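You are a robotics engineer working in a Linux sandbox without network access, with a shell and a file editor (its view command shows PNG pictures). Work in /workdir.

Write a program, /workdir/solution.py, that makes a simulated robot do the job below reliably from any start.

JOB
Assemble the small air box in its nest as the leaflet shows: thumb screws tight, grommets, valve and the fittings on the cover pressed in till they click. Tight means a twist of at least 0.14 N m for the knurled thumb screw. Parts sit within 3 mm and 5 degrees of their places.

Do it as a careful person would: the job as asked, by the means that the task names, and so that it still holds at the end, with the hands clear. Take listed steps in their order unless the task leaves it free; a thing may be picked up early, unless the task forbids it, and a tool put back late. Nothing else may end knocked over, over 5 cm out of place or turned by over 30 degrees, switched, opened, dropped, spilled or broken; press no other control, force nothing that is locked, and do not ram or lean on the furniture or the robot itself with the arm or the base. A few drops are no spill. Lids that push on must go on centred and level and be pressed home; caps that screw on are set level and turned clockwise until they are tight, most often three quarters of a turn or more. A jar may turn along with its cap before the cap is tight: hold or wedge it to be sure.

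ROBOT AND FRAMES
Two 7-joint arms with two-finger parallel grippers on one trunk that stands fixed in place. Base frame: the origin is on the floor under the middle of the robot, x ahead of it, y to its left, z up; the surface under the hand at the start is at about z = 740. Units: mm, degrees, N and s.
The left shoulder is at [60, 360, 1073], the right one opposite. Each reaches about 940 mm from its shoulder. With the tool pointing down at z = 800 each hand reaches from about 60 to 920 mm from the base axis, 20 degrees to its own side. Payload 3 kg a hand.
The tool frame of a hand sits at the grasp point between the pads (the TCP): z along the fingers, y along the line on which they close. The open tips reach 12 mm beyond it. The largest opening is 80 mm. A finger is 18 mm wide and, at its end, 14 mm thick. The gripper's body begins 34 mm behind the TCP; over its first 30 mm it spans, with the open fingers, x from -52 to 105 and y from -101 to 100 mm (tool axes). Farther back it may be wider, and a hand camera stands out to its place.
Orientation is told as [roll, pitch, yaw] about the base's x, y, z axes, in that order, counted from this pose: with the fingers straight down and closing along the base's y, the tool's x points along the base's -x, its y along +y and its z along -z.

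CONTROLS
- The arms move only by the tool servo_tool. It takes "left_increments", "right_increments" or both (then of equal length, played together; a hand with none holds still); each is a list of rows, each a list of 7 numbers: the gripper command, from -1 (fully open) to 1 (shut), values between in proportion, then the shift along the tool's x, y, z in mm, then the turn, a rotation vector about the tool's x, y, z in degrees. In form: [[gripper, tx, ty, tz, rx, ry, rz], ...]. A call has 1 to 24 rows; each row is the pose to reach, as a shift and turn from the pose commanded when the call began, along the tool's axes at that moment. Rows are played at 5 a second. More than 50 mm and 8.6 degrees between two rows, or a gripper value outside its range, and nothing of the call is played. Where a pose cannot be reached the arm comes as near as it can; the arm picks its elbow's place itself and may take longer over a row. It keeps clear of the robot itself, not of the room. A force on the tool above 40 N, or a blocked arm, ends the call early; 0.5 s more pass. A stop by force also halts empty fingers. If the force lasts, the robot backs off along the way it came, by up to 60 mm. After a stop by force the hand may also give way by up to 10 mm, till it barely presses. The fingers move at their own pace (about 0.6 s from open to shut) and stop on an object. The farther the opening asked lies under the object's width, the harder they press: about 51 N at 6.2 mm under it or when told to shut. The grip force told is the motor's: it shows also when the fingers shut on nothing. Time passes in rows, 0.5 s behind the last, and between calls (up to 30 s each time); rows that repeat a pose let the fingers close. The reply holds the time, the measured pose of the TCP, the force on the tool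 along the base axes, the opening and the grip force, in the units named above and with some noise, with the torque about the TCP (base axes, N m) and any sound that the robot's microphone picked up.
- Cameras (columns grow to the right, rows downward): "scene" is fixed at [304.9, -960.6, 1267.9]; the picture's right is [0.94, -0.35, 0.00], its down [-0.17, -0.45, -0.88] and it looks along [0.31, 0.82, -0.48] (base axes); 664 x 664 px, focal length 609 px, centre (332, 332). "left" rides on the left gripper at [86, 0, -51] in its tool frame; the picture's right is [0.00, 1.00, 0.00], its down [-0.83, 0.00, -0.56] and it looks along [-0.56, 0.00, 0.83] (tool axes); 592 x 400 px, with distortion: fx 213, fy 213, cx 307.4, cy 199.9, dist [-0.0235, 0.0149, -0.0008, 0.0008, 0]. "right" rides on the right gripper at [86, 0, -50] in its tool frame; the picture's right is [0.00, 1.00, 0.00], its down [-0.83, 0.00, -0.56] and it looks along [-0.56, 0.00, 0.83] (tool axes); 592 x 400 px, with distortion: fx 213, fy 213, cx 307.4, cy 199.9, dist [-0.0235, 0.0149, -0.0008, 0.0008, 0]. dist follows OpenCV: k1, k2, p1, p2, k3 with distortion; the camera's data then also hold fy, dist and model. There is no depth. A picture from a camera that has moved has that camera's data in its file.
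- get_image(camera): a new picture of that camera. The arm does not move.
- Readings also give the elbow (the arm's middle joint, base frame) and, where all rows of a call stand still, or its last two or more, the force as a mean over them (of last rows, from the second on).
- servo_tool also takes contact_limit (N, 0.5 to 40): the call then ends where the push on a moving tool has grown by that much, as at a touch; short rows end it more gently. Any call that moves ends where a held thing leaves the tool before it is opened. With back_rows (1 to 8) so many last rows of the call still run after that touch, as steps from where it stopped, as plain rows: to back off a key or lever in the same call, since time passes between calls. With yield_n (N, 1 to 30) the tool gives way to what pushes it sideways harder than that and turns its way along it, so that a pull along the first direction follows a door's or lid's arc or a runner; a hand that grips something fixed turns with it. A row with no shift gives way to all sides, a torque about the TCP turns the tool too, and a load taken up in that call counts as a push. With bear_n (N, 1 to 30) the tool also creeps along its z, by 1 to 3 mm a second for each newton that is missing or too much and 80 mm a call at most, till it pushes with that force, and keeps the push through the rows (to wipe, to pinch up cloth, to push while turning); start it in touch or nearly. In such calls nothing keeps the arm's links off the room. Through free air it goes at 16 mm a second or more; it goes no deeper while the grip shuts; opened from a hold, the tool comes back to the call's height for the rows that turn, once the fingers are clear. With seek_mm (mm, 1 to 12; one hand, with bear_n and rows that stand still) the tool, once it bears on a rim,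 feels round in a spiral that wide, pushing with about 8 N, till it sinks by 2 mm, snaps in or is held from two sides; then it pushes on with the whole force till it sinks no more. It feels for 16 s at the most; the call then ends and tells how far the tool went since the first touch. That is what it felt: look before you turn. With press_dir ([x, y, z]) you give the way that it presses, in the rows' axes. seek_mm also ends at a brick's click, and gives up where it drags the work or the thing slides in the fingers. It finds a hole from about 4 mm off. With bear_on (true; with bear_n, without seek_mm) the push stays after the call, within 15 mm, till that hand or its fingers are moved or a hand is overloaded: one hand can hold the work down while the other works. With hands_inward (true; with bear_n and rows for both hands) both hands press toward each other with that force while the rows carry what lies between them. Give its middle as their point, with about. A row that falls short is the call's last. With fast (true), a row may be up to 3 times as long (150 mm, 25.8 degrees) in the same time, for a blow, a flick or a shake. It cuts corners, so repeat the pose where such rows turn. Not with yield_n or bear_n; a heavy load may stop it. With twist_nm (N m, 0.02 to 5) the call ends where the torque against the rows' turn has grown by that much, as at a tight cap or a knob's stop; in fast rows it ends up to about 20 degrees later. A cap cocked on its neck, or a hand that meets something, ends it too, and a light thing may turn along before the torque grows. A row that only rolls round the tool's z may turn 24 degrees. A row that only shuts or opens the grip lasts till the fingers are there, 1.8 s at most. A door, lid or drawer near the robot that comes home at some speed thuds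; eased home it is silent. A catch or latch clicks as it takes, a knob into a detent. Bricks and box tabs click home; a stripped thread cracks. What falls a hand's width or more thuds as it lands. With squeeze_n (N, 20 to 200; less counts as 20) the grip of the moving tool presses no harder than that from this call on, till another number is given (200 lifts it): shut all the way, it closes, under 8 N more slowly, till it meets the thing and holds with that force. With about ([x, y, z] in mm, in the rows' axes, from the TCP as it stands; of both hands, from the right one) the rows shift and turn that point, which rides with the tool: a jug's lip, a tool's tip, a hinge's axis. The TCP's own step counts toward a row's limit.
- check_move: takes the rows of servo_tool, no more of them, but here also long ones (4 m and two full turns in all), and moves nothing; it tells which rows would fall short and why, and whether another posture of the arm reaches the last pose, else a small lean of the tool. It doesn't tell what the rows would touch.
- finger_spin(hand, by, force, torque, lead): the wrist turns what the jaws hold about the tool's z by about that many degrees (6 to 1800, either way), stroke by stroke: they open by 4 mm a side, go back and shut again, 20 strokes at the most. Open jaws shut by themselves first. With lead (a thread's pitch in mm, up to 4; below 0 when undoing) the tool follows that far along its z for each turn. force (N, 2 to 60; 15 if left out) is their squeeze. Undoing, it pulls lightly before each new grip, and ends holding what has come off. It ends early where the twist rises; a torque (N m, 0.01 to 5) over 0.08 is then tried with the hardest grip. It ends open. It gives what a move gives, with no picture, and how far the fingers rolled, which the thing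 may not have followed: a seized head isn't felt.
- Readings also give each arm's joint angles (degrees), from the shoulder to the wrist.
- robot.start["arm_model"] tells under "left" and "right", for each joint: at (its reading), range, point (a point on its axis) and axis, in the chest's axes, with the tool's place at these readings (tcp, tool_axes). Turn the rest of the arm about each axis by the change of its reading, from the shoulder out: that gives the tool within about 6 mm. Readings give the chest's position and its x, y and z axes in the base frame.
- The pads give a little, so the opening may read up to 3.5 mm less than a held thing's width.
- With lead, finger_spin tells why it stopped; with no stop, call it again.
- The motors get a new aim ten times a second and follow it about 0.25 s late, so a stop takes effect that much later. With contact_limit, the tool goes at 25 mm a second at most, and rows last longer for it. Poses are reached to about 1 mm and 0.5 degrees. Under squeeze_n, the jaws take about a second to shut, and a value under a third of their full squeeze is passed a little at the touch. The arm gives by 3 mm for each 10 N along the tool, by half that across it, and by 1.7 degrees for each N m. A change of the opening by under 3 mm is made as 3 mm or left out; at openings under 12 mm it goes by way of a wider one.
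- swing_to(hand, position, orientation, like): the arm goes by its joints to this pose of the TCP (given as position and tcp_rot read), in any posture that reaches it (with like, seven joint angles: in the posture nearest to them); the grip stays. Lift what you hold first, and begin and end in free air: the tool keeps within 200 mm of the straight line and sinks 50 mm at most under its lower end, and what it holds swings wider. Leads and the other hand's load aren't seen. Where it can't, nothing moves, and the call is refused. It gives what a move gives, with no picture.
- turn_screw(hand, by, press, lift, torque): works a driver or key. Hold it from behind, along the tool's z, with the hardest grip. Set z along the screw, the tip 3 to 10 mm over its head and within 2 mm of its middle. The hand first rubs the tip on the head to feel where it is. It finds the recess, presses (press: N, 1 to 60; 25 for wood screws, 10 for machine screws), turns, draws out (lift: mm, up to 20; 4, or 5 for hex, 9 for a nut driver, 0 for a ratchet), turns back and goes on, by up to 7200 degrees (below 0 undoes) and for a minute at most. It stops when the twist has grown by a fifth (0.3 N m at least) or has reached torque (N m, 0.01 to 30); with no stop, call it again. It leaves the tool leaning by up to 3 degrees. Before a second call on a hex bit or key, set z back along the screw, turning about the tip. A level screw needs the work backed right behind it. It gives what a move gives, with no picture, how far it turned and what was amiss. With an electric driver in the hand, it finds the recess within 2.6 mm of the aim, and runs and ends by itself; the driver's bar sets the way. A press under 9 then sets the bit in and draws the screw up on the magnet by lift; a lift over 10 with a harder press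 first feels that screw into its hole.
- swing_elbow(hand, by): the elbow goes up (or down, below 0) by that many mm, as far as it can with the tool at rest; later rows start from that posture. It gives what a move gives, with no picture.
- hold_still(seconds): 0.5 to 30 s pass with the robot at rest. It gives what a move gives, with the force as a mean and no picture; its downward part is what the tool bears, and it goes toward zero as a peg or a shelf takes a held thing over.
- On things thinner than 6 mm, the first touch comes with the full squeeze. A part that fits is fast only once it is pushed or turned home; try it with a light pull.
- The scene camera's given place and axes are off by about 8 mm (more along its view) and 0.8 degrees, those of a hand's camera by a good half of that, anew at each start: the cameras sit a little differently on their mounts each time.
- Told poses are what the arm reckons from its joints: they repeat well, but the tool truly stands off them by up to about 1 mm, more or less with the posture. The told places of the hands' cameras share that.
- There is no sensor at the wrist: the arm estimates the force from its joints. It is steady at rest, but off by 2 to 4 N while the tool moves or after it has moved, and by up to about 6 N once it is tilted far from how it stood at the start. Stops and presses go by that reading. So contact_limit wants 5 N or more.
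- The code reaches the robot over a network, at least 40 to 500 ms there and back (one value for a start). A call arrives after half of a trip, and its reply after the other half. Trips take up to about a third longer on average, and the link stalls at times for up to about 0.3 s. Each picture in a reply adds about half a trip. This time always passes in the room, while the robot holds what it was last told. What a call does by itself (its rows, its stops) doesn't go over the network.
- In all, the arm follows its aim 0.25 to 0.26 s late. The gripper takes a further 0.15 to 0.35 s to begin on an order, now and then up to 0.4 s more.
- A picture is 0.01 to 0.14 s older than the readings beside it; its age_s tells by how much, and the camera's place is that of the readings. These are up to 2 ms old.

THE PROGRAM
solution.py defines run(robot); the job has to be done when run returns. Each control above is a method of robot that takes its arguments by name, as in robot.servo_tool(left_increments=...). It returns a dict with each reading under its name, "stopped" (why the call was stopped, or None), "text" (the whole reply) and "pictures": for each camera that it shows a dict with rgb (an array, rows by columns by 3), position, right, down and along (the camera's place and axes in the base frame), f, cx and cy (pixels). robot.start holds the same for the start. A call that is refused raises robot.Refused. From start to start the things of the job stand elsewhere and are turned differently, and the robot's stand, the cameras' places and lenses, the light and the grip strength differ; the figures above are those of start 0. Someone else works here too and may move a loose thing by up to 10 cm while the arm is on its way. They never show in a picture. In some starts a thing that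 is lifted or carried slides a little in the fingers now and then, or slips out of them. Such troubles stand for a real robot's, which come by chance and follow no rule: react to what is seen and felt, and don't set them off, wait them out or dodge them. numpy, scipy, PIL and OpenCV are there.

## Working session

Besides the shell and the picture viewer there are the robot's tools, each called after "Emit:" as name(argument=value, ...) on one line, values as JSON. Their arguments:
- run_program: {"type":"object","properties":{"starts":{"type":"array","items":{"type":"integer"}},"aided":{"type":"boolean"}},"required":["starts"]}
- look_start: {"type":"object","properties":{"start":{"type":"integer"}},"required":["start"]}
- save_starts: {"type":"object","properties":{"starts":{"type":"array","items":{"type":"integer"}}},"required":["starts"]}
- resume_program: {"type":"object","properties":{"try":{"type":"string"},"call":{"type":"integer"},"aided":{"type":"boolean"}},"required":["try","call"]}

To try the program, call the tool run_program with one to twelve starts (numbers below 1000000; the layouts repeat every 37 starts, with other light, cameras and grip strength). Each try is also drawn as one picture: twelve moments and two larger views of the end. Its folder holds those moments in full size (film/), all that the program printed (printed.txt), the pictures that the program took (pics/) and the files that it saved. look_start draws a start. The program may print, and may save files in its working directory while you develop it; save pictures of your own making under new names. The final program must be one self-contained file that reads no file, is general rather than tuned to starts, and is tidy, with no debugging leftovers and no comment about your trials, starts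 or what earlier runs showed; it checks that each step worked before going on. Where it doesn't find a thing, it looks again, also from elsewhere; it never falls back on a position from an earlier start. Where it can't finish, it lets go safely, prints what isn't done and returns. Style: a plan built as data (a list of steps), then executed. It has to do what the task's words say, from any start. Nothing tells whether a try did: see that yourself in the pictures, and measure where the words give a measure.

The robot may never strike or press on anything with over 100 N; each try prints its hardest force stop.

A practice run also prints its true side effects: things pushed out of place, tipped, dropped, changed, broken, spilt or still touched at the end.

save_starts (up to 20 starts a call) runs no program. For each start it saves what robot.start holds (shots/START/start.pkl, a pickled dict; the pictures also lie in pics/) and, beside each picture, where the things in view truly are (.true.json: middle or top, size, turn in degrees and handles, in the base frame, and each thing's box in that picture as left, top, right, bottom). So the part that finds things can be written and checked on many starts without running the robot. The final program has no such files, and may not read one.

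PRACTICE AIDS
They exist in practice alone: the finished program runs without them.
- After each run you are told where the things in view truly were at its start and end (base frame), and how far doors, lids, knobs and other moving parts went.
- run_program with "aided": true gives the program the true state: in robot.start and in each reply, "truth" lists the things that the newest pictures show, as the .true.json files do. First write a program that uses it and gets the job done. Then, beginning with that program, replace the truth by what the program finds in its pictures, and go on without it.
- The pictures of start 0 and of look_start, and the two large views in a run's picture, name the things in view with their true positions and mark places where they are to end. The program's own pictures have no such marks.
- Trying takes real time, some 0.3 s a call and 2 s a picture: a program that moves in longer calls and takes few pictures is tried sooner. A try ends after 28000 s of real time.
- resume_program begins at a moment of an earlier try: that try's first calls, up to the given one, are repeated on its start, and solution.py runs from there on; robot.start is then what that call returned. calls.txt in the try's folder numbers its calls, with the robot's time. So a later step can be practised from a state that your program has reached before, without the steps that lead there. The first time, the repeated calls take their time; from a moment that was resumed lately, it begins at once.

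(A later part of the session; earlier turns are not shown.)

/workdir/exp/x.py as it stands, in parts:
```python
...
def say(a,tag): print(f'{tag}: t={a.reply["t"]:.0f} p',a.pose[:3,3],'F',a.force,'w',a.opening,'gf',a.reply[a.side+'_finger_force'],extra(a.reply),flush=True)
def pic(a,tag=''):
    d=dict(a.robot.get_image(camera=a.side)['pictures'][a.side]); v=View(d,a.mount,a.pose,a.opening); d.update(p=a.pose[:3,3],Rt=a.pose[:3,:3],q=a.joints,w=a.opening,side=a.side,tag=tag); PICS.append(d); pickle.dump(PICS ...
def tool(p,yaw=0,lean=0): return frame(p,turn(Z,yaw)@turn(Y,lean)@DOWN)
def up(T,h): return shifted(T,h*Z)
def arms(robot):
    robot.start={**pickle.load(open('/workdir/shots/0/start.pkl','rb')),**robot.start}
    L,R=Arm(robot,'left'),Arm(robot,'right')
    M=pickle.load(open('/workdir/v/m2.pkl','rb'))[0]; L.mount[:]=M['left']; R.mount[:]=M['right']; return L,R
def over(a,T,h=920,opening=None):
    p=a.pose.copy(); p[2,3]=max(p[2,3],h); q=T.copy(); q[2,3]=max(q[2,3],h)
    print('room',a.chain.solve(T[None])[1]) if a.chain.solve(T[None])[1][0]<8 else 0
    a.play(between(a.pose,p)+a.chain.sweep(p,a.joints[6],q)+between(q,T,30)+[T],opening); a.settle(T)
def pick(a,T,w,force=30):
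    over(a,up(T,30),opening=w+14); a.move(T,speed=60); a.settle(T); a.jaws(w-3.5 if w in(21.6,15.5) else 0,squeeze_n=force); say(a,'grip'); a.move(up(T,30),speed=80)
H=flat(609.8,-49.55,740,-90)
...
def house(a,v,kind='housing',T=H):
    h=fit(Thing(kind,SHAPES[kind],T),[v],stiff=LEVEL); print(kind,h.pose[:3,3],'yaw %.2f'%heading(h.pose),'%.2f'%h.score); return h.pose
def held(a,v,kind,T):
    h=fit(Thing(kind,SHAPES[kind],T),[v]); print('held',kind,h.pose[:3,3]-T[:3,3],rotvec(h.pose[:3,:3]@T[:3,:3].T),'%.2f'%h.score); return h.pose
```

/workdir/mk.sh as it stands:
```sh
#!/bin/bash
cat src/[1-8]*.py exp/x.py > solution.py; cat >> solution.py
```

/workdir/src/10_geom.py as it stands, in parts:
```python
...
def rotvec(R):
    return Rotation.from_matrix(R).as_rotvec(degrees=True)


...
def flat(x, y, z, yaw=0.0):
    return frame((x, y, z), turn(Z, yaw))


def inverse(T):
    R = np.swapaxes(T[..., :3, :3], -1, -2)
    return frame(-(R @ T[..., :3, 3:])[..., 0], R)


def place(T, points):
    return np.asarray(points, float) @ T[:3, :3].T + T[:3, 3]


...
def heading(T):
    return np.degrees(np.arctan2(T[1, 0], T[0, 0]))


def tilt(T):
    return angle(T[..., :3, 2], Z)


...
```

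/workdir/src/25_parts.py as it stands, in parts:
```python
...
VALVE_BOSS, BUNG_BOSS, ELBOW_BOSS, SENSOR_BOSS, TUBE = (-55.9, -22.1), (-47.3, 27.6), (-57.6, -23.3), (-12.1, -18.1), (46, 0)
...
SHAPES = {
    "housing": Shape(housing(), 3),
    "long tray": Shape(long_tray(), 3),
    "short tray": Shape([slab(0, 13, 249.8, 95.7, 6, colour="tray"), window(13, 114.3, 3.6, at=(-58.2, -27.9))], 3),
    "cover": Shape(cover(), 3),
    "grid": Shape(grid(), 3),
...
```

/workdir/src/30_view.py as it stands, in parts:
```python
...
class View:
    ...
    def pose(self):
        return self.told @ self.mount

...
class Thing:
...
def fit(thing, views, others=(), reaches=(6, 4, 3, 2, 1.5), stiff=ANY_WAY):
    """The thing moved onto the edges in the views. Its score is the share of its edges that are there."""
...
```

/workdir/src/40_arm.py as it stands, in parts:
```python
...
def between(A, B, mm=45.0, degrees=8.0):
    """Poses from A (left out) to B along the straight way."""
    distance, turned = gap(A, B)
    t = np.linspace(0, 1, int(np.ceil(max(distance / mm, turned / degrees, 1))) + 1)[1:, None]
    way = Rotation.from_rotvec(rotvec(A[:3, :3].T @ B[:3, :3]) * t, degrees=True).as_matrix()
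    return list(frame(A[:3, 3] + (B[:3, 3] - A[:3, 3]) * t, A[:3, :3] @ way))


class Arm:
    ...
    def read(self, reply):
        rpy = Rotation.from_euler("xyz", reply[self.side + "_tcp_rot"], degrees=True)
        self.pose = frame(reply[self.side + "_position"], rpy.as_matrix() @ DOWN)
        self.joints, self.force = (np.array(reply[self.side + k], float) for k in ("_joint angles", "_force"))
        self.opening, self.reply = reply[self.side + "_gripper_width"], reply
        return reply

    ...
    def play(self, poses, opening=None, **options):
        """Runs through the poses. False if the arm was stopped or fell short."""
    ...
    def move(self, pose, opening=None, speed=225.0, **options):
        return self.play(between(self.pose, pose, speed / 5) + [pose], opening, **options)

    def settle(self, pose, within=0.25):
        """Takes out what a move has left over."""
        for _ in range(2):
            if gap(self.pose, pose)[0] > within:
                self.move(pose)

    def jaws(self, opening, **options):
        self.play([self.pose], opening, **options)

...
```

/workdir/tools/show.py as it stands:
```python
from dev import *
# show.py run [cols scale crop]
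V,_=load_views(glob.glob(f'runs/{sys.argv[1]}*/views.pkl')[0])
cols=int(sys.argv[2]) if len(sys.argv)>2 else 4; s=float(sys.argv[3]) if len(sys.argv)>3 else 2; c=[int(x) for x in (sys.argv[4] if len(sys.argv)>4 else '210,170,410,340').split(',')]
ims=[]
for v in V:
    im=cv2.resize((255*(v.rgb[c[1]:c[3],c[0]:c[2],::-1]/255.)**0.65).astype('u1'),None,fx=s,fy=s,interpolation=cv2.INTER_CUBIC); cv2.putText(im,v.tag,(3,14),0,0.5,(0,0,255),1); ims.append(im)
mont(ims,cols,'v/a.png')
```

View /workdir/v/a.png

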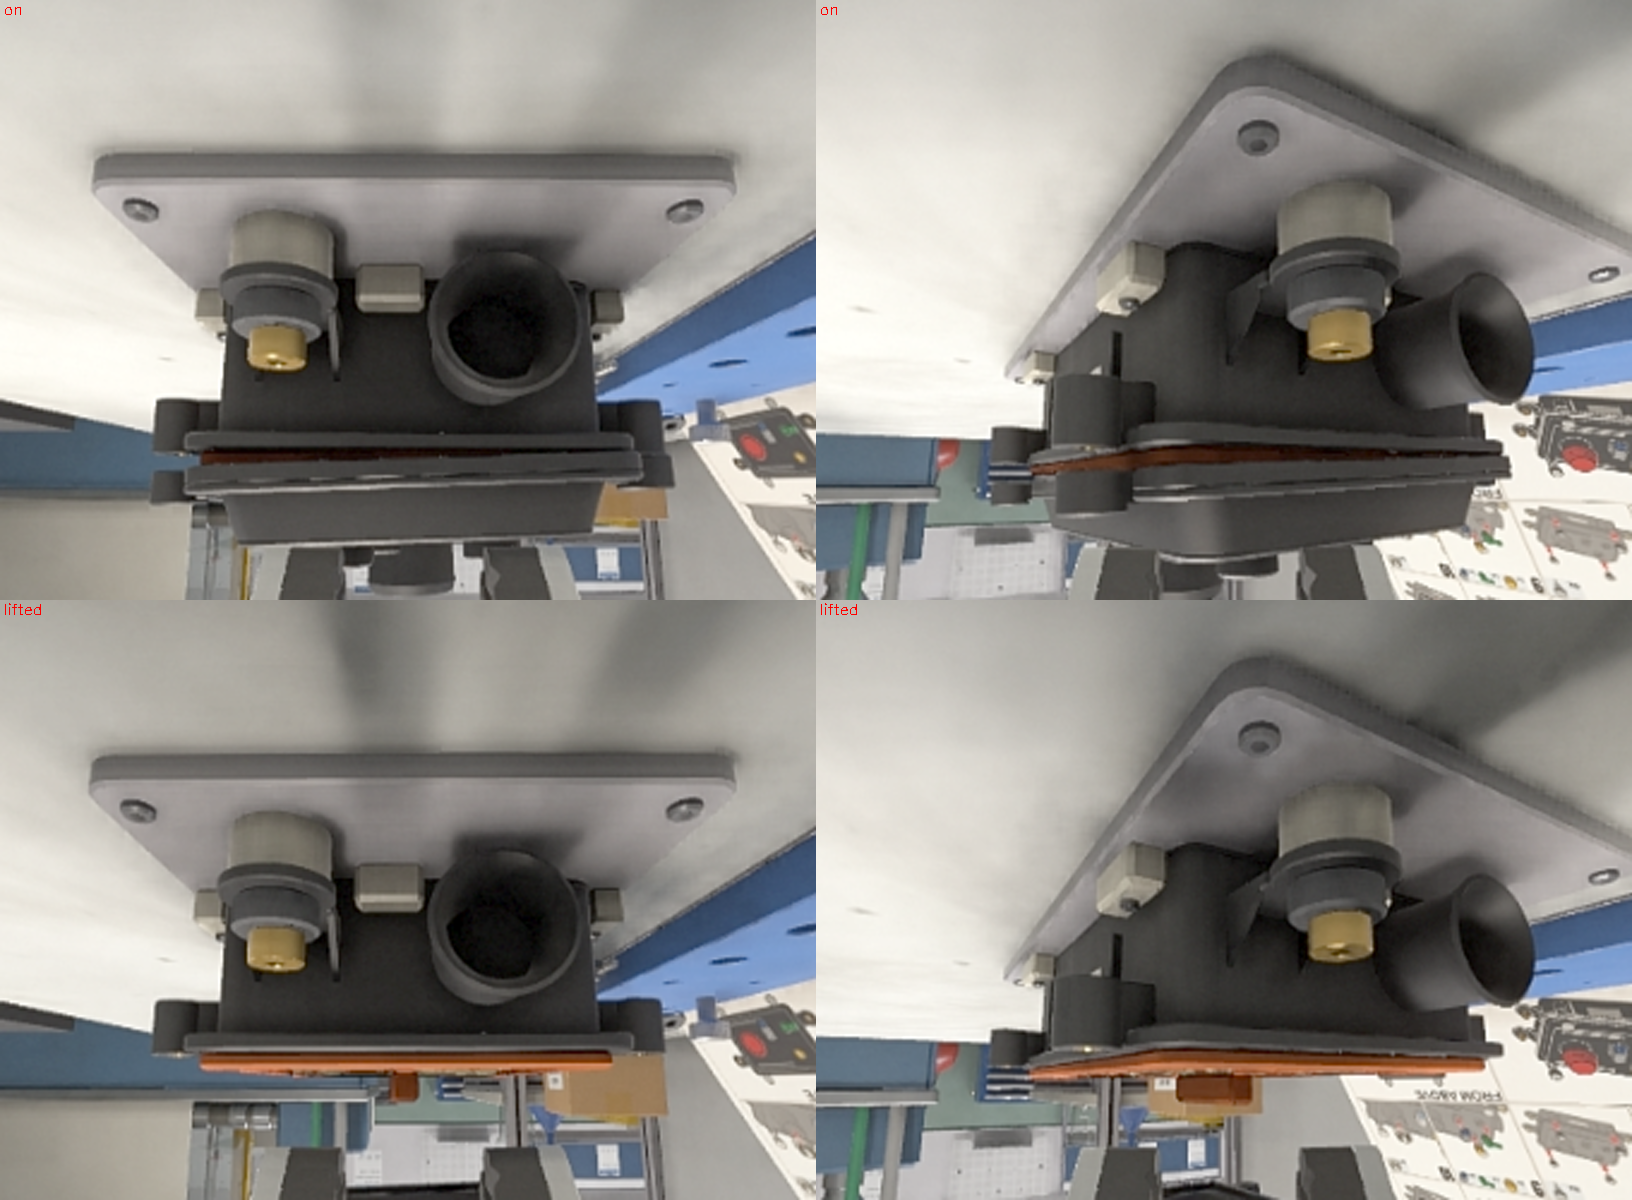

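```bash
cd /workdir
./mk.sh <<'E'
def run(robot):
    L,R=arms(robot)
    S=H@flat(0,0,62); R.asked=0
    P=flat(538.5,-383.2,740,116); G=tool(place(P,[46,0,52]),116-90); rel=inverse(G)@P
    v=pic(R,'cover over'); rel=inverse(R.pose)@held(R,v,'cover',R.pose@rel)
    T=S@inverse(rel); print('seat',T[:3,3]); R.move(up(T,12)); R.settle(up(T,12))
    R.move(up(T,-5),speed=8,contact_limit=6); say(R,'lower')
    R.play([R.pose]*3,bear_n=12,seek_mm=3); say(R,'seek'); print(R.reply['text'])
    R.jaws(62); R.move(up(R.pose,40)); v=pic(R,'cover in'); house(R,v,'cover',S)
    vs=[]
    for yaw in(0,90):
        over(R,tool((610,-50,940),yaw),940); vs.append(pic(R,'cover'))
    c=fit(Thing('cover',SHAPES['cover'],up(S,2)),vs); print(c.pose[:3,3],heading(c.pose),tilt(c.pose),c.score); C=c.pose
    pick(R,tool((798,-122,744+45.5),0),21.3,40); R.move(up(R.pose,30)); pic(R,'screw held')
    T=tool(place(C,[70,77.1,10+45.5]),0); print('tip at lug top',T[:3,3])
    over(R,up(T,6)); v=pic(R,'screw over'); held(R,v,'screw',flat(*(R.pose[:3,3]-45.5*Z)))
    R.move(up(T,-17),speed=8,contact_limit=6); say(R,'lower')
    R.jaws(32); pic(R,'screw in'); R.move(up(R.pose,-2)); say(R,'down')
    for k in range(3):
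        r=R.read(robot.finger_spin(hand='right',by=1800,force=15,torque=0.18,lead=0.8)); say(R,'spin'); print(r['text'][-600:]); R.asked=R.opening; pic(R,'spun')
E
```

```text
(no output)
```

Emit:
resume_program(try="012_start0", call=187)

```text
start 0: the program ran to its end; ended at 506 s after 40 calls; force stops 1, the hardest at 40 N; side effects: none; picture: runs/014_start0/film.png
truly, at the start (base frame, mm): water baffle middle [625.0, -568.0, 751.0], turned -74.0 degrees; support grid middle [715.0, 354.0, 744.0], turned -97.0 degrees; small filter element middle [417.0, 272.0, 758.0], turned -96.0 degrees; small air box cover middle [539.0, -384.0, 769.0], turned 116.0 degrees; brass bush middle [491.0, -80.0, 752.0], turned 118.0 degrees; brass bush middle [933.0, -365.0, 752.0], turned 106.0 degrees; brass bush middle [645.0, -215.0, 752.0], turned 102.0 degrees; flow straightener middle [809.0, -306.0, 766.0], turned -20.0 degrees; mounting grommet middle [715.0, 353.0, 758.0], turned -49.0 degrees; mounting grommet middle [523.0, 140.0, 749.0], turned 106.0 degrees; mounting grommet middle [818.0, -208.0, 759.0], turned 173.0 degrees; knurled thumb screw middle [592.0, 156.0, 748.0], turned -2.0 degrees; knurled thumb screw middle [537.0, 214.0, 748.0], turned 150.0 degrees; knurled thumb screw middle [715.0, -87.0, 751.0], turned 80.0 degrees; knurled thumb screw middle [798.0, -122.0, 765.0], turned -90.0 degrees; drain valve middle [625.0, 108.0, 749.0], turned -91.0 degrees
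truly, at the end (base frame, mm): water baffle middle [610.0, -32.0, 762.0], turned -90.0 degrees; support grid middle [610.0, -49.0, 778.0], turned -90.0 degrees; small filter element middle [609.0, -51.0, 802.0], turned -90.0 degrees; small air box cover middle [610.0, -51.0, 832.0], turned -90.0 degrees; brass bush middle [577.0, 68.0, 771.0], turned -5.0 degrees; brass bush middle [933.0, -365.0, 752.0], turned 106.0 degrees; brass bush middle [645.0, -215.0, 752.0], turned 102.0 degrees; flow straightener middle [809.0, -306.0, 766.0], turned -20.0 degrees; mounting grommet middle [575.0, -168.0, 766.0], turned 131.0 degrees; mounting grommet middle [576.0, 68.0, 766.0], turned 112.0 degrees; mounting grommet middle [818.0, -208.0, 759.0], turned 173.0 degrees; knurled thumb screw middle [592.0, 156.0, 748.0], turned -2.0 degrees; knurled thumb screw middle [537.0, 214.0, 748.0], turned 151.0 degrees; knurled thumb screw middle [715.0, -87.0, 751.0], turned 80.0 degrees; knurled thumb screw middle [687.0, -121.0, 819.0], turned 79.0 degrees; blanking bung middle [748.0, -321.0, 764.0], turned -155.0 degrees
 686.6 -120.7  847.9] F [0.1 0.2 0.7] w 20.8 gf 37.4 {'stopped': "stopped in row 15 (right hand): the force on the tool changed by as much as was asked; the commanded pose now lies on the row's line, as far along as the tool got"}
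down: t=356 p [ 687.  -120.8  845.7] F [-0.6  0.6  1.4] w 31.8 gf 0.0 {}
spin: t=419 p [ 686.4 -121.5  844.7] F [-0.4  0.9  0.2] w 34.1 gf 0.0 {'fingers rolled': 1000.0, 'strokes': 7}
eft_joint angles: [-6.1, -32.1, -0.7, 161.2, -0.2, 50.6, -6.7]
left_elbow: [-37.0, 351.1, 1385.0]
right_position: [686.4, -121.5, 844.7]
right_tcp_rot: [0.4, -0.6, -100.8]
right_force: [-0.4, 0.9, 0.2]
right_mean force: [-0.31, 0.88, 0.08]
right_ft_torque: [-0.12, 0.04, -0.1]
right_gripper_width: 34.1
right_finger_force: 0.0
right_joint angles: [40.1, 40.0, -21.6, 98.4, 18.4, 45.2, 110.8]
right_elbow: [279.9, -214.9, 1266.0]
chest position: [-0.1, -0.2, 1073.0]
chest axes: [[1.0, 0.0, 0.0], [0.0, 1.0, 0.0], [0.0, 0.0, 1.0]]
stops so far: 2, the hardest at 40 N
fingers rolled: 1000.0
strokes: 7
spin: t=481 p [ 686.9 -120.9  843.9] F [0.3 0.4 0.2] w 34.0 gf 0.0 {'fingers rolled': 900.0, 'strokes': 6}

left_joint angles: [-6.1, -32.1, -0.7, 161.2, -0.2, 50.6, -6.7]
left_elbow: [-37.0, 351.1, 1385.0]
right_position: [686.9, -120.9, 843.9]
right_tcp_rot: [-0.2, -0.7, -101.2]
right_force: [0.3, 0.4, 0.2]
right_mean force: [0.25, 0.5, 0.21]
right_ft_torque: [-0.07, 0.13, -0.01]
right_gripper_width: 34.0
right_finger_force: 0.0
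right_joint angles: [36.6, 39.5, -17.6, 97.9, 15.0, 45.4, 113.2]
right_elbow: [284.9, -223.9, 1267.1]
chest position: [-0.1, -0.2, 1073.0]
chest axes: [[1.0, 0.0, 0.0], [0.0, 1.0, 0.0], [0.0, 0.0, 1.0]]
stops so far: 2, the hardest at 40 N
fingers rolled: 900.0
strokes: 6
spin: t=506 p [ 686.5 -121.   844. ] F [ 1.6 -0.5  0.8] w 33.7 gf 0.1 {'stopped': 'the twist at the wrist rose to the torque asked for', 'fingers rolled': 87.0, 'strokes': 3}
6, -6.7]
left_elbow: [-37.0, 351.1, 1385.0]
right_position: [686.5, -121.0, 844.0]
right_tcp_rot: [-0.5, 0.7, 33.3]
right_force: [1.6, -0.5, 0.8]
right_mean force: [1.68, -0.45, 0.82]
right_ft_torque: [0.05, 0.48, -0.04]
right_gripper_width: 33.7
right_finger_force: 0.1
right_joint angles: [14.3, 38.2, 7.5, 98.2, -7.5, 44.7, -7.7]
right_elbow: [309.0, -285.8, 1271.1]
chest position: [-0.1, -0.2, 1073.0]
chest axes: [[1.0, 0.0, 0.0], [0.0, 1.0, 0.0], [0.0, 0.0, 1.0]]
stops so far: 2, the hardest at 40 N
fingers rolled: 87.0
strokes: 3
stopped: the twist at the wrist rose to the torque asked for
```

```bash
cd /workdir; grep -v '^left_\|^right_\|^chest\|^stops' runs/014_start0/printed.txt | head -20 | cut -c1-330; python3 tools/show.py 014 4 1.3 150,90,460,350; tail -12 runs/014_start0/calls.txt; ls runs/014_start0
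```

```text
held cover [-0.6  0.9  0.6] [ 0.6  0.  -0.1] 0.56
seat [610.4 -95.9 853.9]
lower: t=310 p [611.2 -95.6 860.1] F [0.3 0.3 1.9] w 45.6 gf 50.8 {'stopped': "stopped in row 8 (right hand): the force on the tool changed by as much as was asked; the commanded pose now lies on the row's line, as far along as the tool got"}
seek: t=313 p [610.3 -97.  854.8] F [-0.3  0.1  2.1] w 45.6 gf 51.0 {'stopped': 'stopped in row 3 (right hand): it sank and bears again, or is held from two sides; the commanded pose is now the measured one', 'the right tool went since the first touch': [-0.7, -1.5, -5.1]}
t: 313.4
right joints allow a turn about the tool's z of: [310.0, -90.0]
the right tool went since the first touch: [-0.7, -1.5, -5.1]
stopped in row 3 (right hand): it sank and bears again, or is held from two sides; the commanded pose is now the measured one
cover [610.  -50.  803.4] yaw -89.87 0.56
[609.5 -50.4 803.1] -89.97365370195246 0.2568039962641882 0.5666835547907886
grip: t=342 p [ 798.4 -121.7  789.5] F [0.8 0.9 1. ] w 20.8 gf 37.6 {}
tip at lug top [ 686.6 -120.6  858.5]
held screw [ 0.  -0.2 -1.2] [-0.5  0.5 -0.4] 0.64
lower: t=353 p [ 686.6 -120.7  847.9] F [0.1 0.2 0.7] w 20.8 gf 37.4 {'stopped': "stopped in row 15 (right hand): the force on the tool changed by as much as was asked; the commanded pose now lies on the row's line, as far along as the tool got"}
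down: t=356 p [ 687.  -120.8  845.7] F [-0.6  0.6  1.4] w 31.8 gf 0.0 {}
spin: t=419 p [ 686.4 -121.5  844.7] F [-0.4  0.9  0.2] w 34.1 gf 0.0 {'fingers rolled': 1000.0, 'strokes': 7}
eft_joint angles: [-6.1, -32.1, -0.7, 161.2, -0.2, 50.6, -6.7]
fingers rolled: 1000.0
strokes: 7
spin: t=481 p [ 686.9 -120.9  843.9] F [0.3 0.4 0.2] w 34.0 gf 0.0 {'fingers rolled': 900.0, 'strokes': 6}
216 349.1 s servo_tool
217 349.3 s get_image
218 353.0 s servo_tool
219 354.3 s servo_tool
220 354.4 s get_image
221 355.6 s servo_tool
222 419.1 s finger_spin
223 419.2 s get_image
224 480.9 s finger_spin
225 481.0 s get_image
226 505.5 s finger_spin
227 505.7 s get_image
calls.txt
film
film.png
pics
printed.txt
solution.py
views.pkl
```

View /workdir/v/a.png

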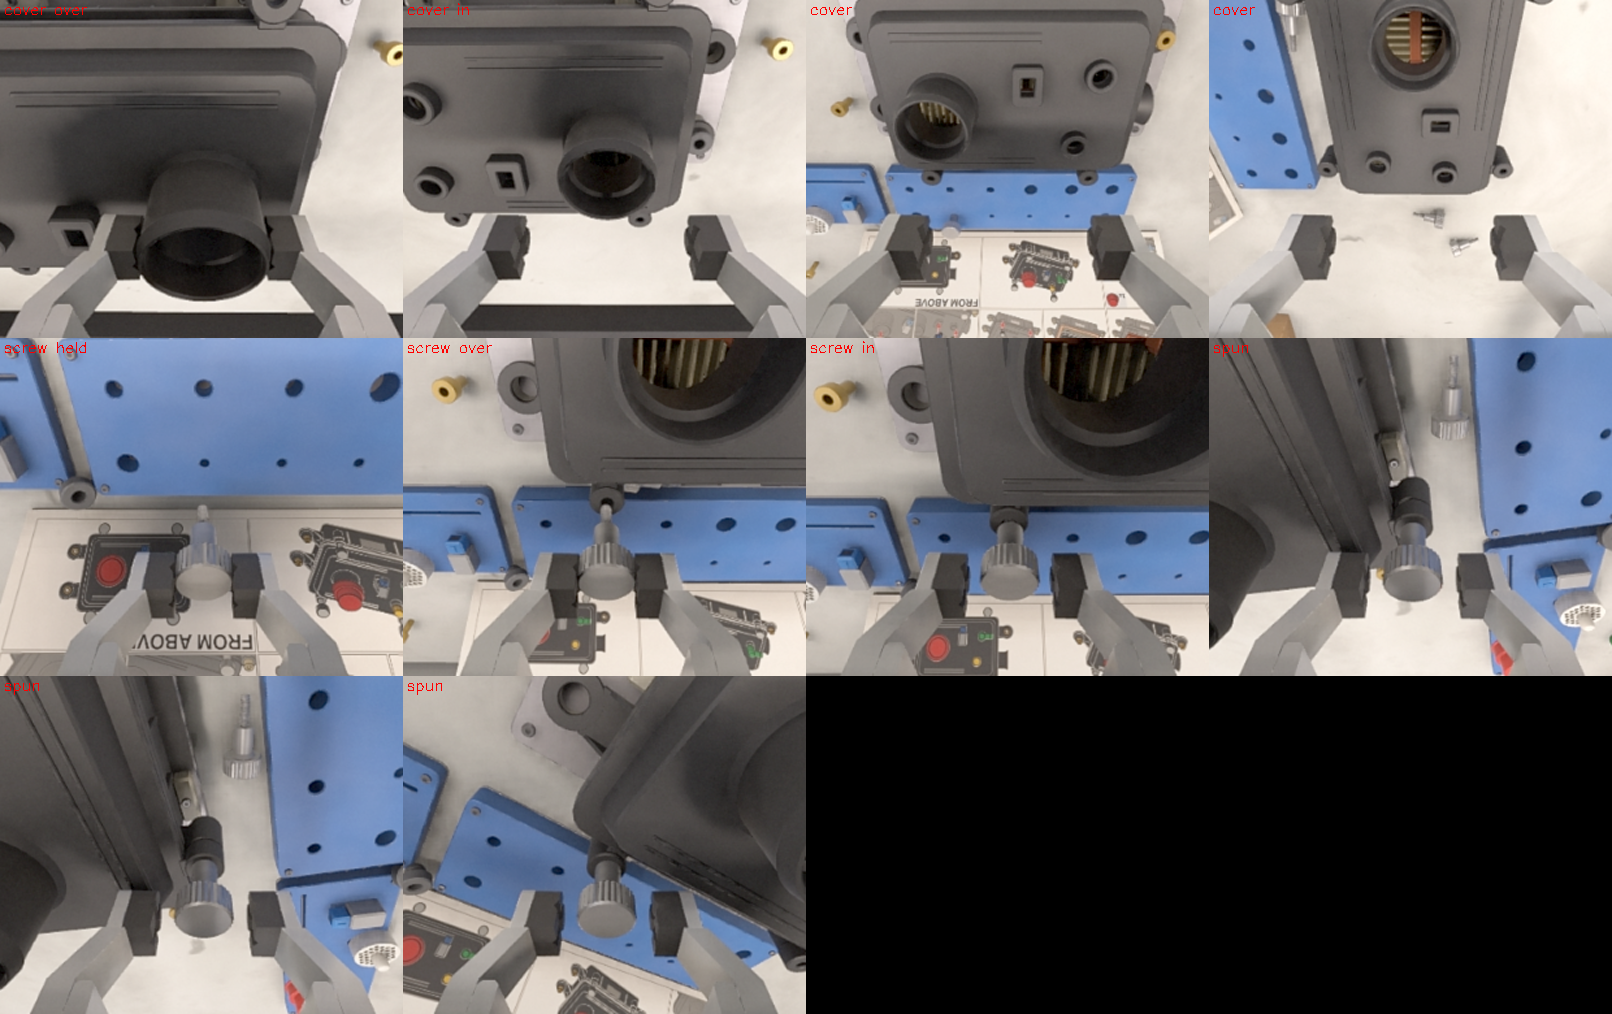

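```bash
cd /workdir
./mk.sh <<'E'
def run(robot):
    L,R=arms(robot)
    C=flat(609.5,-50.4,803.1,-90)
    R.move(up(R.pose,-2),32); R.jaws(0,squeeze_n=200); say(R,'grip')
    T0=R.pose.copy(); out=[]
    tz=lambda:-R.reply['right_ft_torque'][2]
    for k in range(12):
        R.read(robot.servo_tool(right_increments=[[1,0,0,0,0,0,1.0]]*3)); out.append((round(rotvec(T0[:3,:3].T@R.pose[:3,:3])[2],1),tz(),R.reply.get('heard')))
        if abs(tz()-out[0][1])>0.3: break
    print(out)
    R.jaws(34); print('open',tz()); R.move(up(R.pose,40))
    def test(tag,G,w,T,top,hov,yaw,force=30):
        pick(R,G,w,force); R.move(up(R.pose,20)); over(R,up(T,hov)); pic(R,tag+' over'); print('seat',T[:3,3])
        R.move(up(T,-3),speed=8,contact_limit=6); say(R,'lower')
        R.play([R.pose]*5,bear_n=10); say(R,'bear10')
        R.jaws(w+12); R.move(up(R.pose,25)); pic(R,tag+' in')
        if top is None: return
        P=tool(np.r_[T[:2,3],top+12],yaw); R.move(up(P,max(14,R.pose[2,3]-P[2,3])),0); R.move(up(P,10)); R.play([R.pose]*8,bear_n=6); say(R,'touch')
        for n in(12,18,24,30):
            R.play([R.pose]*5,bear_n=n); say(R,'press%d'%n)
            if R.reply['stopped']: break
        R.move(up(R.pose,30)); pic(R,tag+' pressed')
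    p=lambda at,z:place(C,[*at,z])
    test('bung',tool((748,-321,753+25),0),15.7,tool(p(BUNG_BOSS,31.5-8+25),0),p(BUNG_BOSS,31.5+13)[2],14,0)
    test('sensor',tool((792,-248,743+26),0),18.1,tool(p(SENSOR_BOSS,31.7-11.1+26),0),p(SENSOR_BOSS,31.7+13)[2],17,0)
    test('straight',tool((809,-306,753+28),0),11.9,tool(p(TUBE,40+28),0),None,24,0)
    test('cap',tool((754.3,-385,753+27),0),41.3,tool(p(TUBE,46+27),0),p(TUBE,46+26)[2],30,0)
E
```

```text
(no output)
```

Emit:
resume_program(try="014_start0", call=227)

```text
start 0: the program ran to its end; ended at 675 s after 115 calls; force stops 0; side effects: none; picture: runs/015_start0/film.png
truly, at the start (base frame, mm): water baffle middle [625.0, -568.0, 751.0], turned -74.0 degrees; support grid middle [715.0, 354.0, 744.0], turned -97.0 degrees; small filter element middle [417.0, 272.0, 758.0], turned -96.0 degrees; small air box cover middle [539.0, -384.0, 769.0], turned 116.0 degrees; brass bush middle [491.0, -80.0, 752.0], turned 118.0 degrees; brass bush middle [933.0, -365.0, 752.0], turned 106.0 degrees; brass bush middle [645.0, -215.0, 752.0], turned 102.0 degrees; flow straightener middle [809.0, -306.0, 766.0], turned -20.0 degrees; mounting grommet middle [715.0, 353.0, 758.0], turned -49.0 degrees; mounting grommet middle [523.0, 140.0, 749.0], turned 106.0 degrees; mounting grommet middle [818.0, -208.0, 759.0], turned 173.0 degrees; knurled thumb screw middle [592.0, 156.0, 748.0], turned -2.0 degrees; knurled thumb screw middle [537.0, 214.0, 748.0], turned 150.0 degrees; knurled thumb screw middle [715.0, -87.0, 751.0], turned 80.0 degrees; knurled thumb screw middle [798.0, -122.0, 765.0], turned -90.0 degrees; drain valve middle [625.0, 108.0, 749.0], turned -91.0 degrees
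truly, at the end (base frame, mm): small filter element middle [610.0, -50.0, 802.0], turned -90.0 degrees; small air box cover middle [611.0, -50.0, 832.0], turned -90.0 degrees; brass bush middle [577.0, 68.0, 771.0], turned -5.0 degrees; brass bush middle [933.0, -365.0, 752.0], turned 106.0 degrees; brass bush middle [645.0, -215.0, 752.0], turned 102.0 degrees; flow straightener middle [610.0, -96.0, 860.0], turned -19.0 degrees; mounting grommet middle [576.0, -168.0, 766.0], turned 131.0 degrees; mounting grommet middle [577.0, 68.0, 766.0], turned 112.0 degrees; mounting grommet middle [818.0, -208.0, 759.0], turned 173.0 degrees; knurled thumb screw middle [592.0, 156.0, 748.0], turned -2.0 degrees; knurled thumb screw middle [537.0, 214.0, 748.0], turned 151.0 degrees; knurled thumb screw middle [715.0, -87.0, 751.0], turned 80.0 degrees; knurled thumb screw middle [687.0, -120.0, 819.0], turned 69.0 degrees; blanking bung middle [639.0, -2.0, 838.0], turned -155.0 degrees; air temperature sensor middle [586.0, -38.0, 840.0], turned -90.0 degrees; breather elbow middle [885.0, -409.0, 748.0], turned -125.0 degrees
anded pose now lies on the row's line, as far along as the tool got"}
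bear10: t=549 p [637.8  -3.3 857.5] F [-2.8 -3.4  9.8] w 16.1 gf 29.8 {}
touch: t=557 p [638.   -2.7 866.3] F [ 1.1 -1.7  6.3] w 0.0 gf 27.2 {}
press12: t=558 p [638.2  -2.8 866. ] F [ 0.6 -2.  11.6] w 0.0 gf 27.3 {}
press18: t=560 p [638.1  -2.5 865.1] F [-1.2 -3.2 16.9] w 0.0 gf 27.3 {}
press24: t=562 p [638.4  -2.4 861.9] F [-3.1 -4.4 21.9] w 0.0 gf 27.1 {}
press30: t=564 p [638.3  -2.5 860.1] F [-6.2 -6.6 30.5] w 0.0 gf 26.6 {'heard': 'snap'}
grip: t=576 p [ 791.9 -248.4  769.2] F [-0.5  0.4  0.5] w 17.2 gf 29.1 {}
seat [591.4 -38.3 849.7]
lower: t=587 p [590.9 -38.4 853.4] F [ 0.9 -0.4  2. ] w 17.2 gf 29.9 {'stopped': "stopped in row 11 (right hand): the force on the tool changed by as much as was asked; the commanded pose now lies on the row's line, as far along as the tool got"}
bear10: t=589 p [591.4 -38.4 853.3] F [-1.  -2.   9.5] w 17.2 gf 29.7 {}
touch: t=597 p [592.  -38.2 865.5] F [-0.5 -1.   6.2] w 0.0 gf 5.8 {}
press12: t=599 p [592.  -38.3 865.4] F [-1.7 -0.6 11.9] w 0.0 gf 5.9 {}
press18: t=600 p [592.1 -38.2 865.3] F [-3.6 -1.7 17.8] w 0.0 gf 5.5 {}
press24: t=602 p [592.2 -38.1 865.2] F [-5.7 -3.  23.9] w 0.0 gf 6.1 {}
press30: t=604 p [592.3 -37.9 865.1] F [-8.  -4.4 29.9] w 0.0 gf 5.5 {}
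grip: t=616 p [ 809.3 -305.7  781.1] F [0.5 0.3 0.1] w 10.9 gf 26.5 {}
seat [609.5 -96.4 871.1]
lower: t=628 p [609.5 -96.7 875.2] F [0.4 0.  2.6] w 10.9 gf 26.1 {'stopped': "stopped in row 15 (right hand): the force on the tool changed by as much as was asked; the commanded pose now lies on the row's line, as far along as the tool got"}
bear10: t=630 p [609.6 -96.4 875.1] F [ 0.1 -2.6  9.4] w 10.9 gf 26.0 {}
grip: t=644 p [ 754.4 -384.5  779.8] F [0.1 0.1 1.2] w 37.1 gf 27.1 {}
seat [609.5 -96.4 876.1]
lower: t=657 p [610.3 -96.9 877.5] F [-0.3 -0.4  2.6] w 39.0 gf 33.7 {'stopped': "stopped in row 20 (right hand): the force on the tool changed by as much as was asked; the commanded pose now lies on the row's line, as far along as the tool got"}
bear10: t=658 p [611.1 -96.4 877.3] F [-1.5 -1.   9.5] w 39.0 gf 32.8 {}
touch: t=666 p [610.1 -96.5 890.8] F [-1.2 -0.5  5.1] w 0.0 gf 5.7 {}
press12: t=668 p [610.2 -96.3 890.6] F [-2.4 -2.4 11.5] w 0.0 gf 5.7 {}
press18: t=670 p [609.8 -96.5 889.5] F [-6.5 -3.1 16.8] w 0.0 gf 6.5 {'heard': 'snap'}
press24: t=671 p [609.9 -96.4 889.4] F [-9.1 -4.4 23. ] w 0.0 gf 6.1 {}
press30: t=673 p [610.1 -96.3 889.4] F [-8.9 -5.9 28.2] w 0.0 gf 5.9 {}
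```

```bash
cd /workdir; head -6 runs/015_start0/printed.txt | sed 's/np.float64//g' | cut -c1-420; python3 tools/show.py 015 4 2 200,150,410,340; tail -1 runs/015_start0/calls.txt
```

```text
grip: t=508 p [ 686.4 -121.   841.9] F [ 0.4 -0.1  1.9] w 20.2 gf 51.2 {}
[((0.8), -0.1, None), ((1.6), -0.14, None), ((2.8), -0.13, None), ((3.7), -0.12, None), ((4.8), -0.21, None), ((5.6), -0.19, None), ((6.8), -0.16, None), ((7.6), -0.19, None), ((8.7), -0.22, None), ((9.8), -0.18, None), ((10.7), -0.21, None), ((11.6), -0.19, None)]
open -0.09
grip: t=537 p [ 747.8 -321.2  777.3] F [ 0.5 -0.2  1.7] w 16.1 gf 29.8 {}
seat [637.1  -3.1 851.6]
lower: t=547 p [637.8  -3.4 858. ] F [ 2.  -0.4 -0.6] w 16.1 gf 29.9 {'stopped': "stopped in row 8 (right hand): the force on the tool changed by as much as was asked; the commanded pose now lies on the row's line, as far along as the tool got"}
342 674.4 s get_image
```

View /workdir/v/a.png

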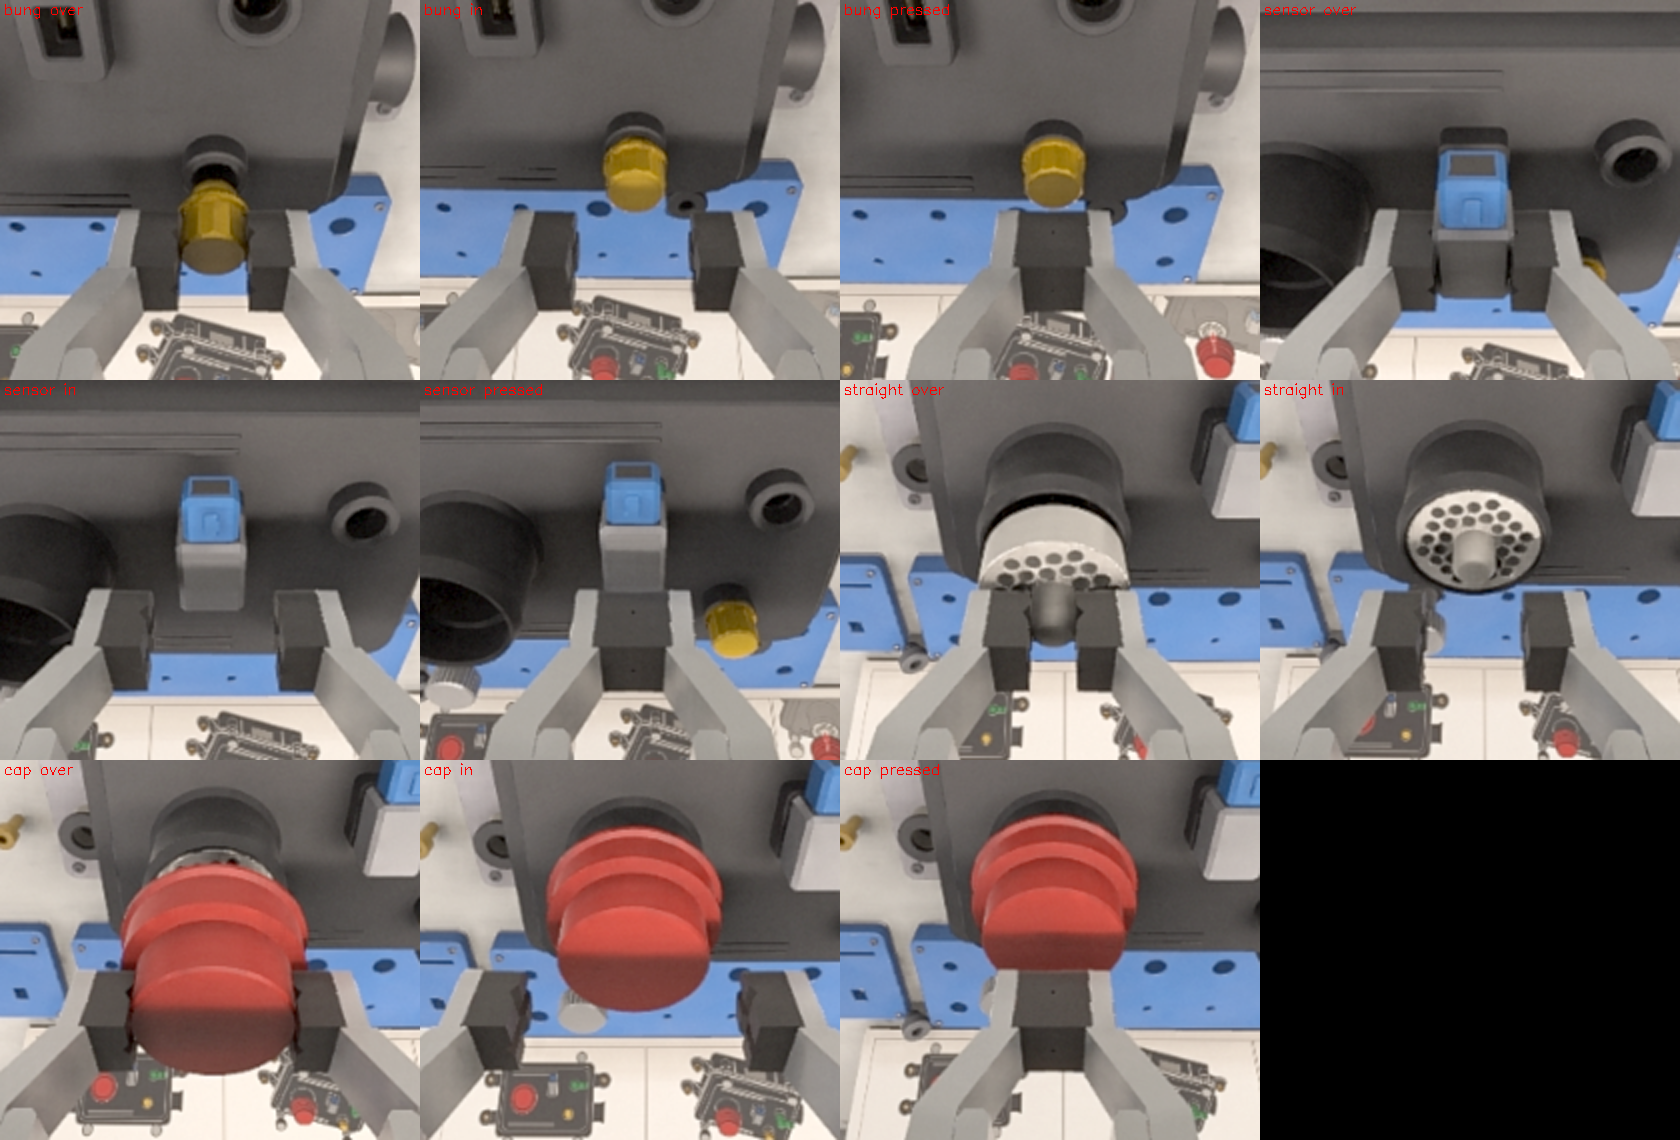

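```bash
cd /workdir
./mk.sh <<'E'
def run(robot):
    L,R=arms(robot); R.asked=0
    P=tool((591.5,-38.3,865.4),0); over(R,up(P,6),900)
    R.play([R.pose]*6,bear_n=8); say(R,'touch')
    R.play(between(R.pose,up(R.pose,-20),1.0)); say(R,'push'); R.move(up(R.pose,10)); R.play([R.pose]*8,bear_n=8); say(R,'touch'); R.move(up(R.pose,40))
    G=tool((686.7,-120.5,842),80); over(R,up(G,40),925,34); R.move(G,speed=60); R.settle(G)
    def tz():
        return round(np.mean([R.read(robot.servo_tool(right_increments=[[1-R.asked/40,0,0,0,0,0,0]]))['right_ft_torque'][2] for _ in range(4)]),3)
    print('open',tz()); R.jaws(0,squeeze_n=200); print('shut',tz(),R.joints)
    T0=R.pose.copy(); out=[]
    for k in range(26):
        r=R.read(robot.servo_tool(right_increments=[[1,0,0,0,0,0,4],[1,0,0,0,0,0,8]])); a=r['right_ft_torque'][2]
        out.append(f"{8*k+8}:{rotvec(T0[:3,:3].T@R.pose[:3,:3])[2]:.0f} {a} {tz()} {r.get('heard','')}")
    print(' | '.join(out))
    R.jaws(34); print('open',tz()); R.move(up(R.pose,40))
E
```

```text
(no output)
```

Emit:
resume_program(try="015_start0", call=342)

```text
start 0: the program ran to its end; ended at 834 s after 159 calls; force stops 1, the hardest at 41 N; side effects: none; picture: runs/016_start0/film.png
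truly, at the start (base frame, mm): water baffle middle [625.0, -568.0, 751.0], turned -74.0 degrees; support grid middle [715.0, 354.0, 744.0], turned -97.0 degrees; small filter element middle [417.0, 272.0, 758.0], turned -96.0 degrees; small air box cover middle [539.0, -384.0, 769.0], turned 116.0 degrees; brass bush middle [491.0, -80.0, 752.0], turned 118.0 degrees; brass bush middle [933.0, -365.0, 752.0], turned 106.0 degrees; brass bush middle [645.0, -215.0, 752.0], turned 102.0 degrees; flow straightener middle [809.0, -306.0, 766.0], turned -20.0 degrees; mounting grommet middle [715.0, 353.0, 758.0], turned -49.0 degrees; mounting grommet middle [523.0, 140.0, 749.0], turned 106.0 degrees; mounting grommet middle [818.0, -208.0, 759.0], turned 173.0 degrees; knurled thumb screw middle [592.0, 156.0, 748.0], turned -2.0 degrees; knurled thumb screw middle [537.0, 214.0, 748.0], turned 150.0 degrees; knurled thumb screw middle [715.0, -87.0, 751.0], turned 80.0 degrees; knurled thumb screw middle [798.0, -122.0, 765.0], turned -90.0 degrees; drain valve middle [625.0, 108.0, 749.0], turned -91.0 degrees
truly, at the end (base frame, mm): small air box cover middle [611.0, -50.0, 832.0], turned -90.0 degrees; brass bush middle [577.0, 69.0, 771.0], turned -5.0 degrees; brass bush middle [933.0, -365.0, 752.0], turned 106.0 degrees; brass bush middle [645.0, -215.0, 752.0], turned 102.0 degrees; flow straightener middle [610.0, -96.0, 860.0], turned -19.0 degrees; mounting grommet middle [576.0, -168.0, 766.0], turned 131.0 degrees; mounting grommet middle [577.0, 68.0, 766.0], turned 113.0 degrees; mounting grommet middle [818.0, -208.0, 759.0], turned 173.0 degrees; knurled thumb screw middle [592.0, 156.0, 748.0], turned -2.0 degrees; knurled thumb screw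 middle [537.0, 214.0, 748.0], turned 151.0 degrees; knurled thumb screw middle [715.0, -87.0, 751.0], turned 80.0 degrees; knurled thumb screw middle [687.0, -120.0, 819.0], turned 45.0 degrees; blanking bung middle [639.0, -2.0, 838.0], turned -155.0 degrees; air temperature sensor middle [586.0, -38.0, 839.0], turned -90.0 degrees; breather elbow middle [885.0, -409.0, 748.0], turned -125.0 degrees; outlet dust cap middle [610.0, -95.0, 864.0], turned -154.0 degrees
touch: t=680 p [591.3 -38.  865.7] F [-1.8 -0.6  8.4] w 0.0 gf 5.7 {}
push: t=684 p [592.3 -38.3 864.5] F [-0.6 -0.1  6.1] w 0.0 gf 0.0 {'stopped': 'stopped in row 18 (right hand): the force on the tool passed its limit at 41 N (the readings are from after the stop); the commanded pose is now the measured one', 'heard': 'snap'}
touch: t=688 p [592.1 -37.6 864.3] F [-0.5 -1.1  6.5] w 0.0 gf 0.0 {}
open 0.01
shut 0.028 [  7.8  39.   14.6  98.2 -13.   44.5 -51.3]
8:7 0.4 0.19  | 16:15 0.56 0.358  | 24:23 0.44 0.265  | 32:32 0.09 0.115  | 40:40 -0.03 -0.1  | 48:47 0.14 -0.01  | 56:55 0.16 0.042  | 64:64 -0.07 -0.112  | 72:71 0.17 0.058  | 80:79 0.27 0.108  | 88:87 0.04 -0.035  | 96:96 -0.03 -0.055  | 104:104 0.06 -0.082  | 112:111 0.29 0.13  | 120:120 0.28 0.14  | 128:128 0.14 0.09  | 136:135 0.12 0.022  | 144:143 0.23 0.125  | 152:151 0.15 0.11  | 160:160 0.2 0.148  | 168:163 2.62 1.162  | 176:175 0.88 0.735 snap | 184:-177 0.66 0.585  | 192:-169 0.48 0.488  | 200:-161 0.49 0.412  | 208:-153 0.58 0.5 
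open -0.02
```

```bash
cd /workdir
./mk.sh <<'E'
def run(robot):
    L,R=arms(robot)
    R.move(up(R.pose,30),34)
    G=tool((686.7,-120.8,842),100); over(R,up(G,30),875,34); R.move(G,speed=60); R.settle(G)
    heard=[]
    def tz():
        rs=[R.read(robot.servo_tool(right_increments=[[1-R.asked/40,0,0,0,0,0,0]])) for _ in range(3)]
        heard.extend(r['heard'] for r in rs if r.get('heard'))
        return round(np.mean([r['right_ft_torque'][2] for r in rs]),2)
    def yaw():
        t=robot.get_image(camera='right')['truth']; t=t['things'] if isinstance(t,dict) else t
        return [(x['yaw'],x['centre'][2]) for x in t if 'screw' in x['name'] and x['centre'][2]>800]
    print('open',tz(),yaw()); R.jaws(0,squeeze_n=200); print('shut',tz(),yaw())
    T0=R.pose.copy()
    for k in range(22):
        r=R.read(robot.servo_tool(right_increments=[[1,0,0,0,0,0,3],[1,0,0,0,0,0,6]])); a=r['right_ft_torque'][2]
        print(f"{6*k+6}:{rotvec(T0[:3,:3].T@R.pose[:3,:3])[2]:.0f} {a} {tz()} {r.get('heard','')}",heard,yaw(),R.force,R.opening)
    R.jaws(34); print('open',tz(),yaw())
E
```

```text
(no output)
```

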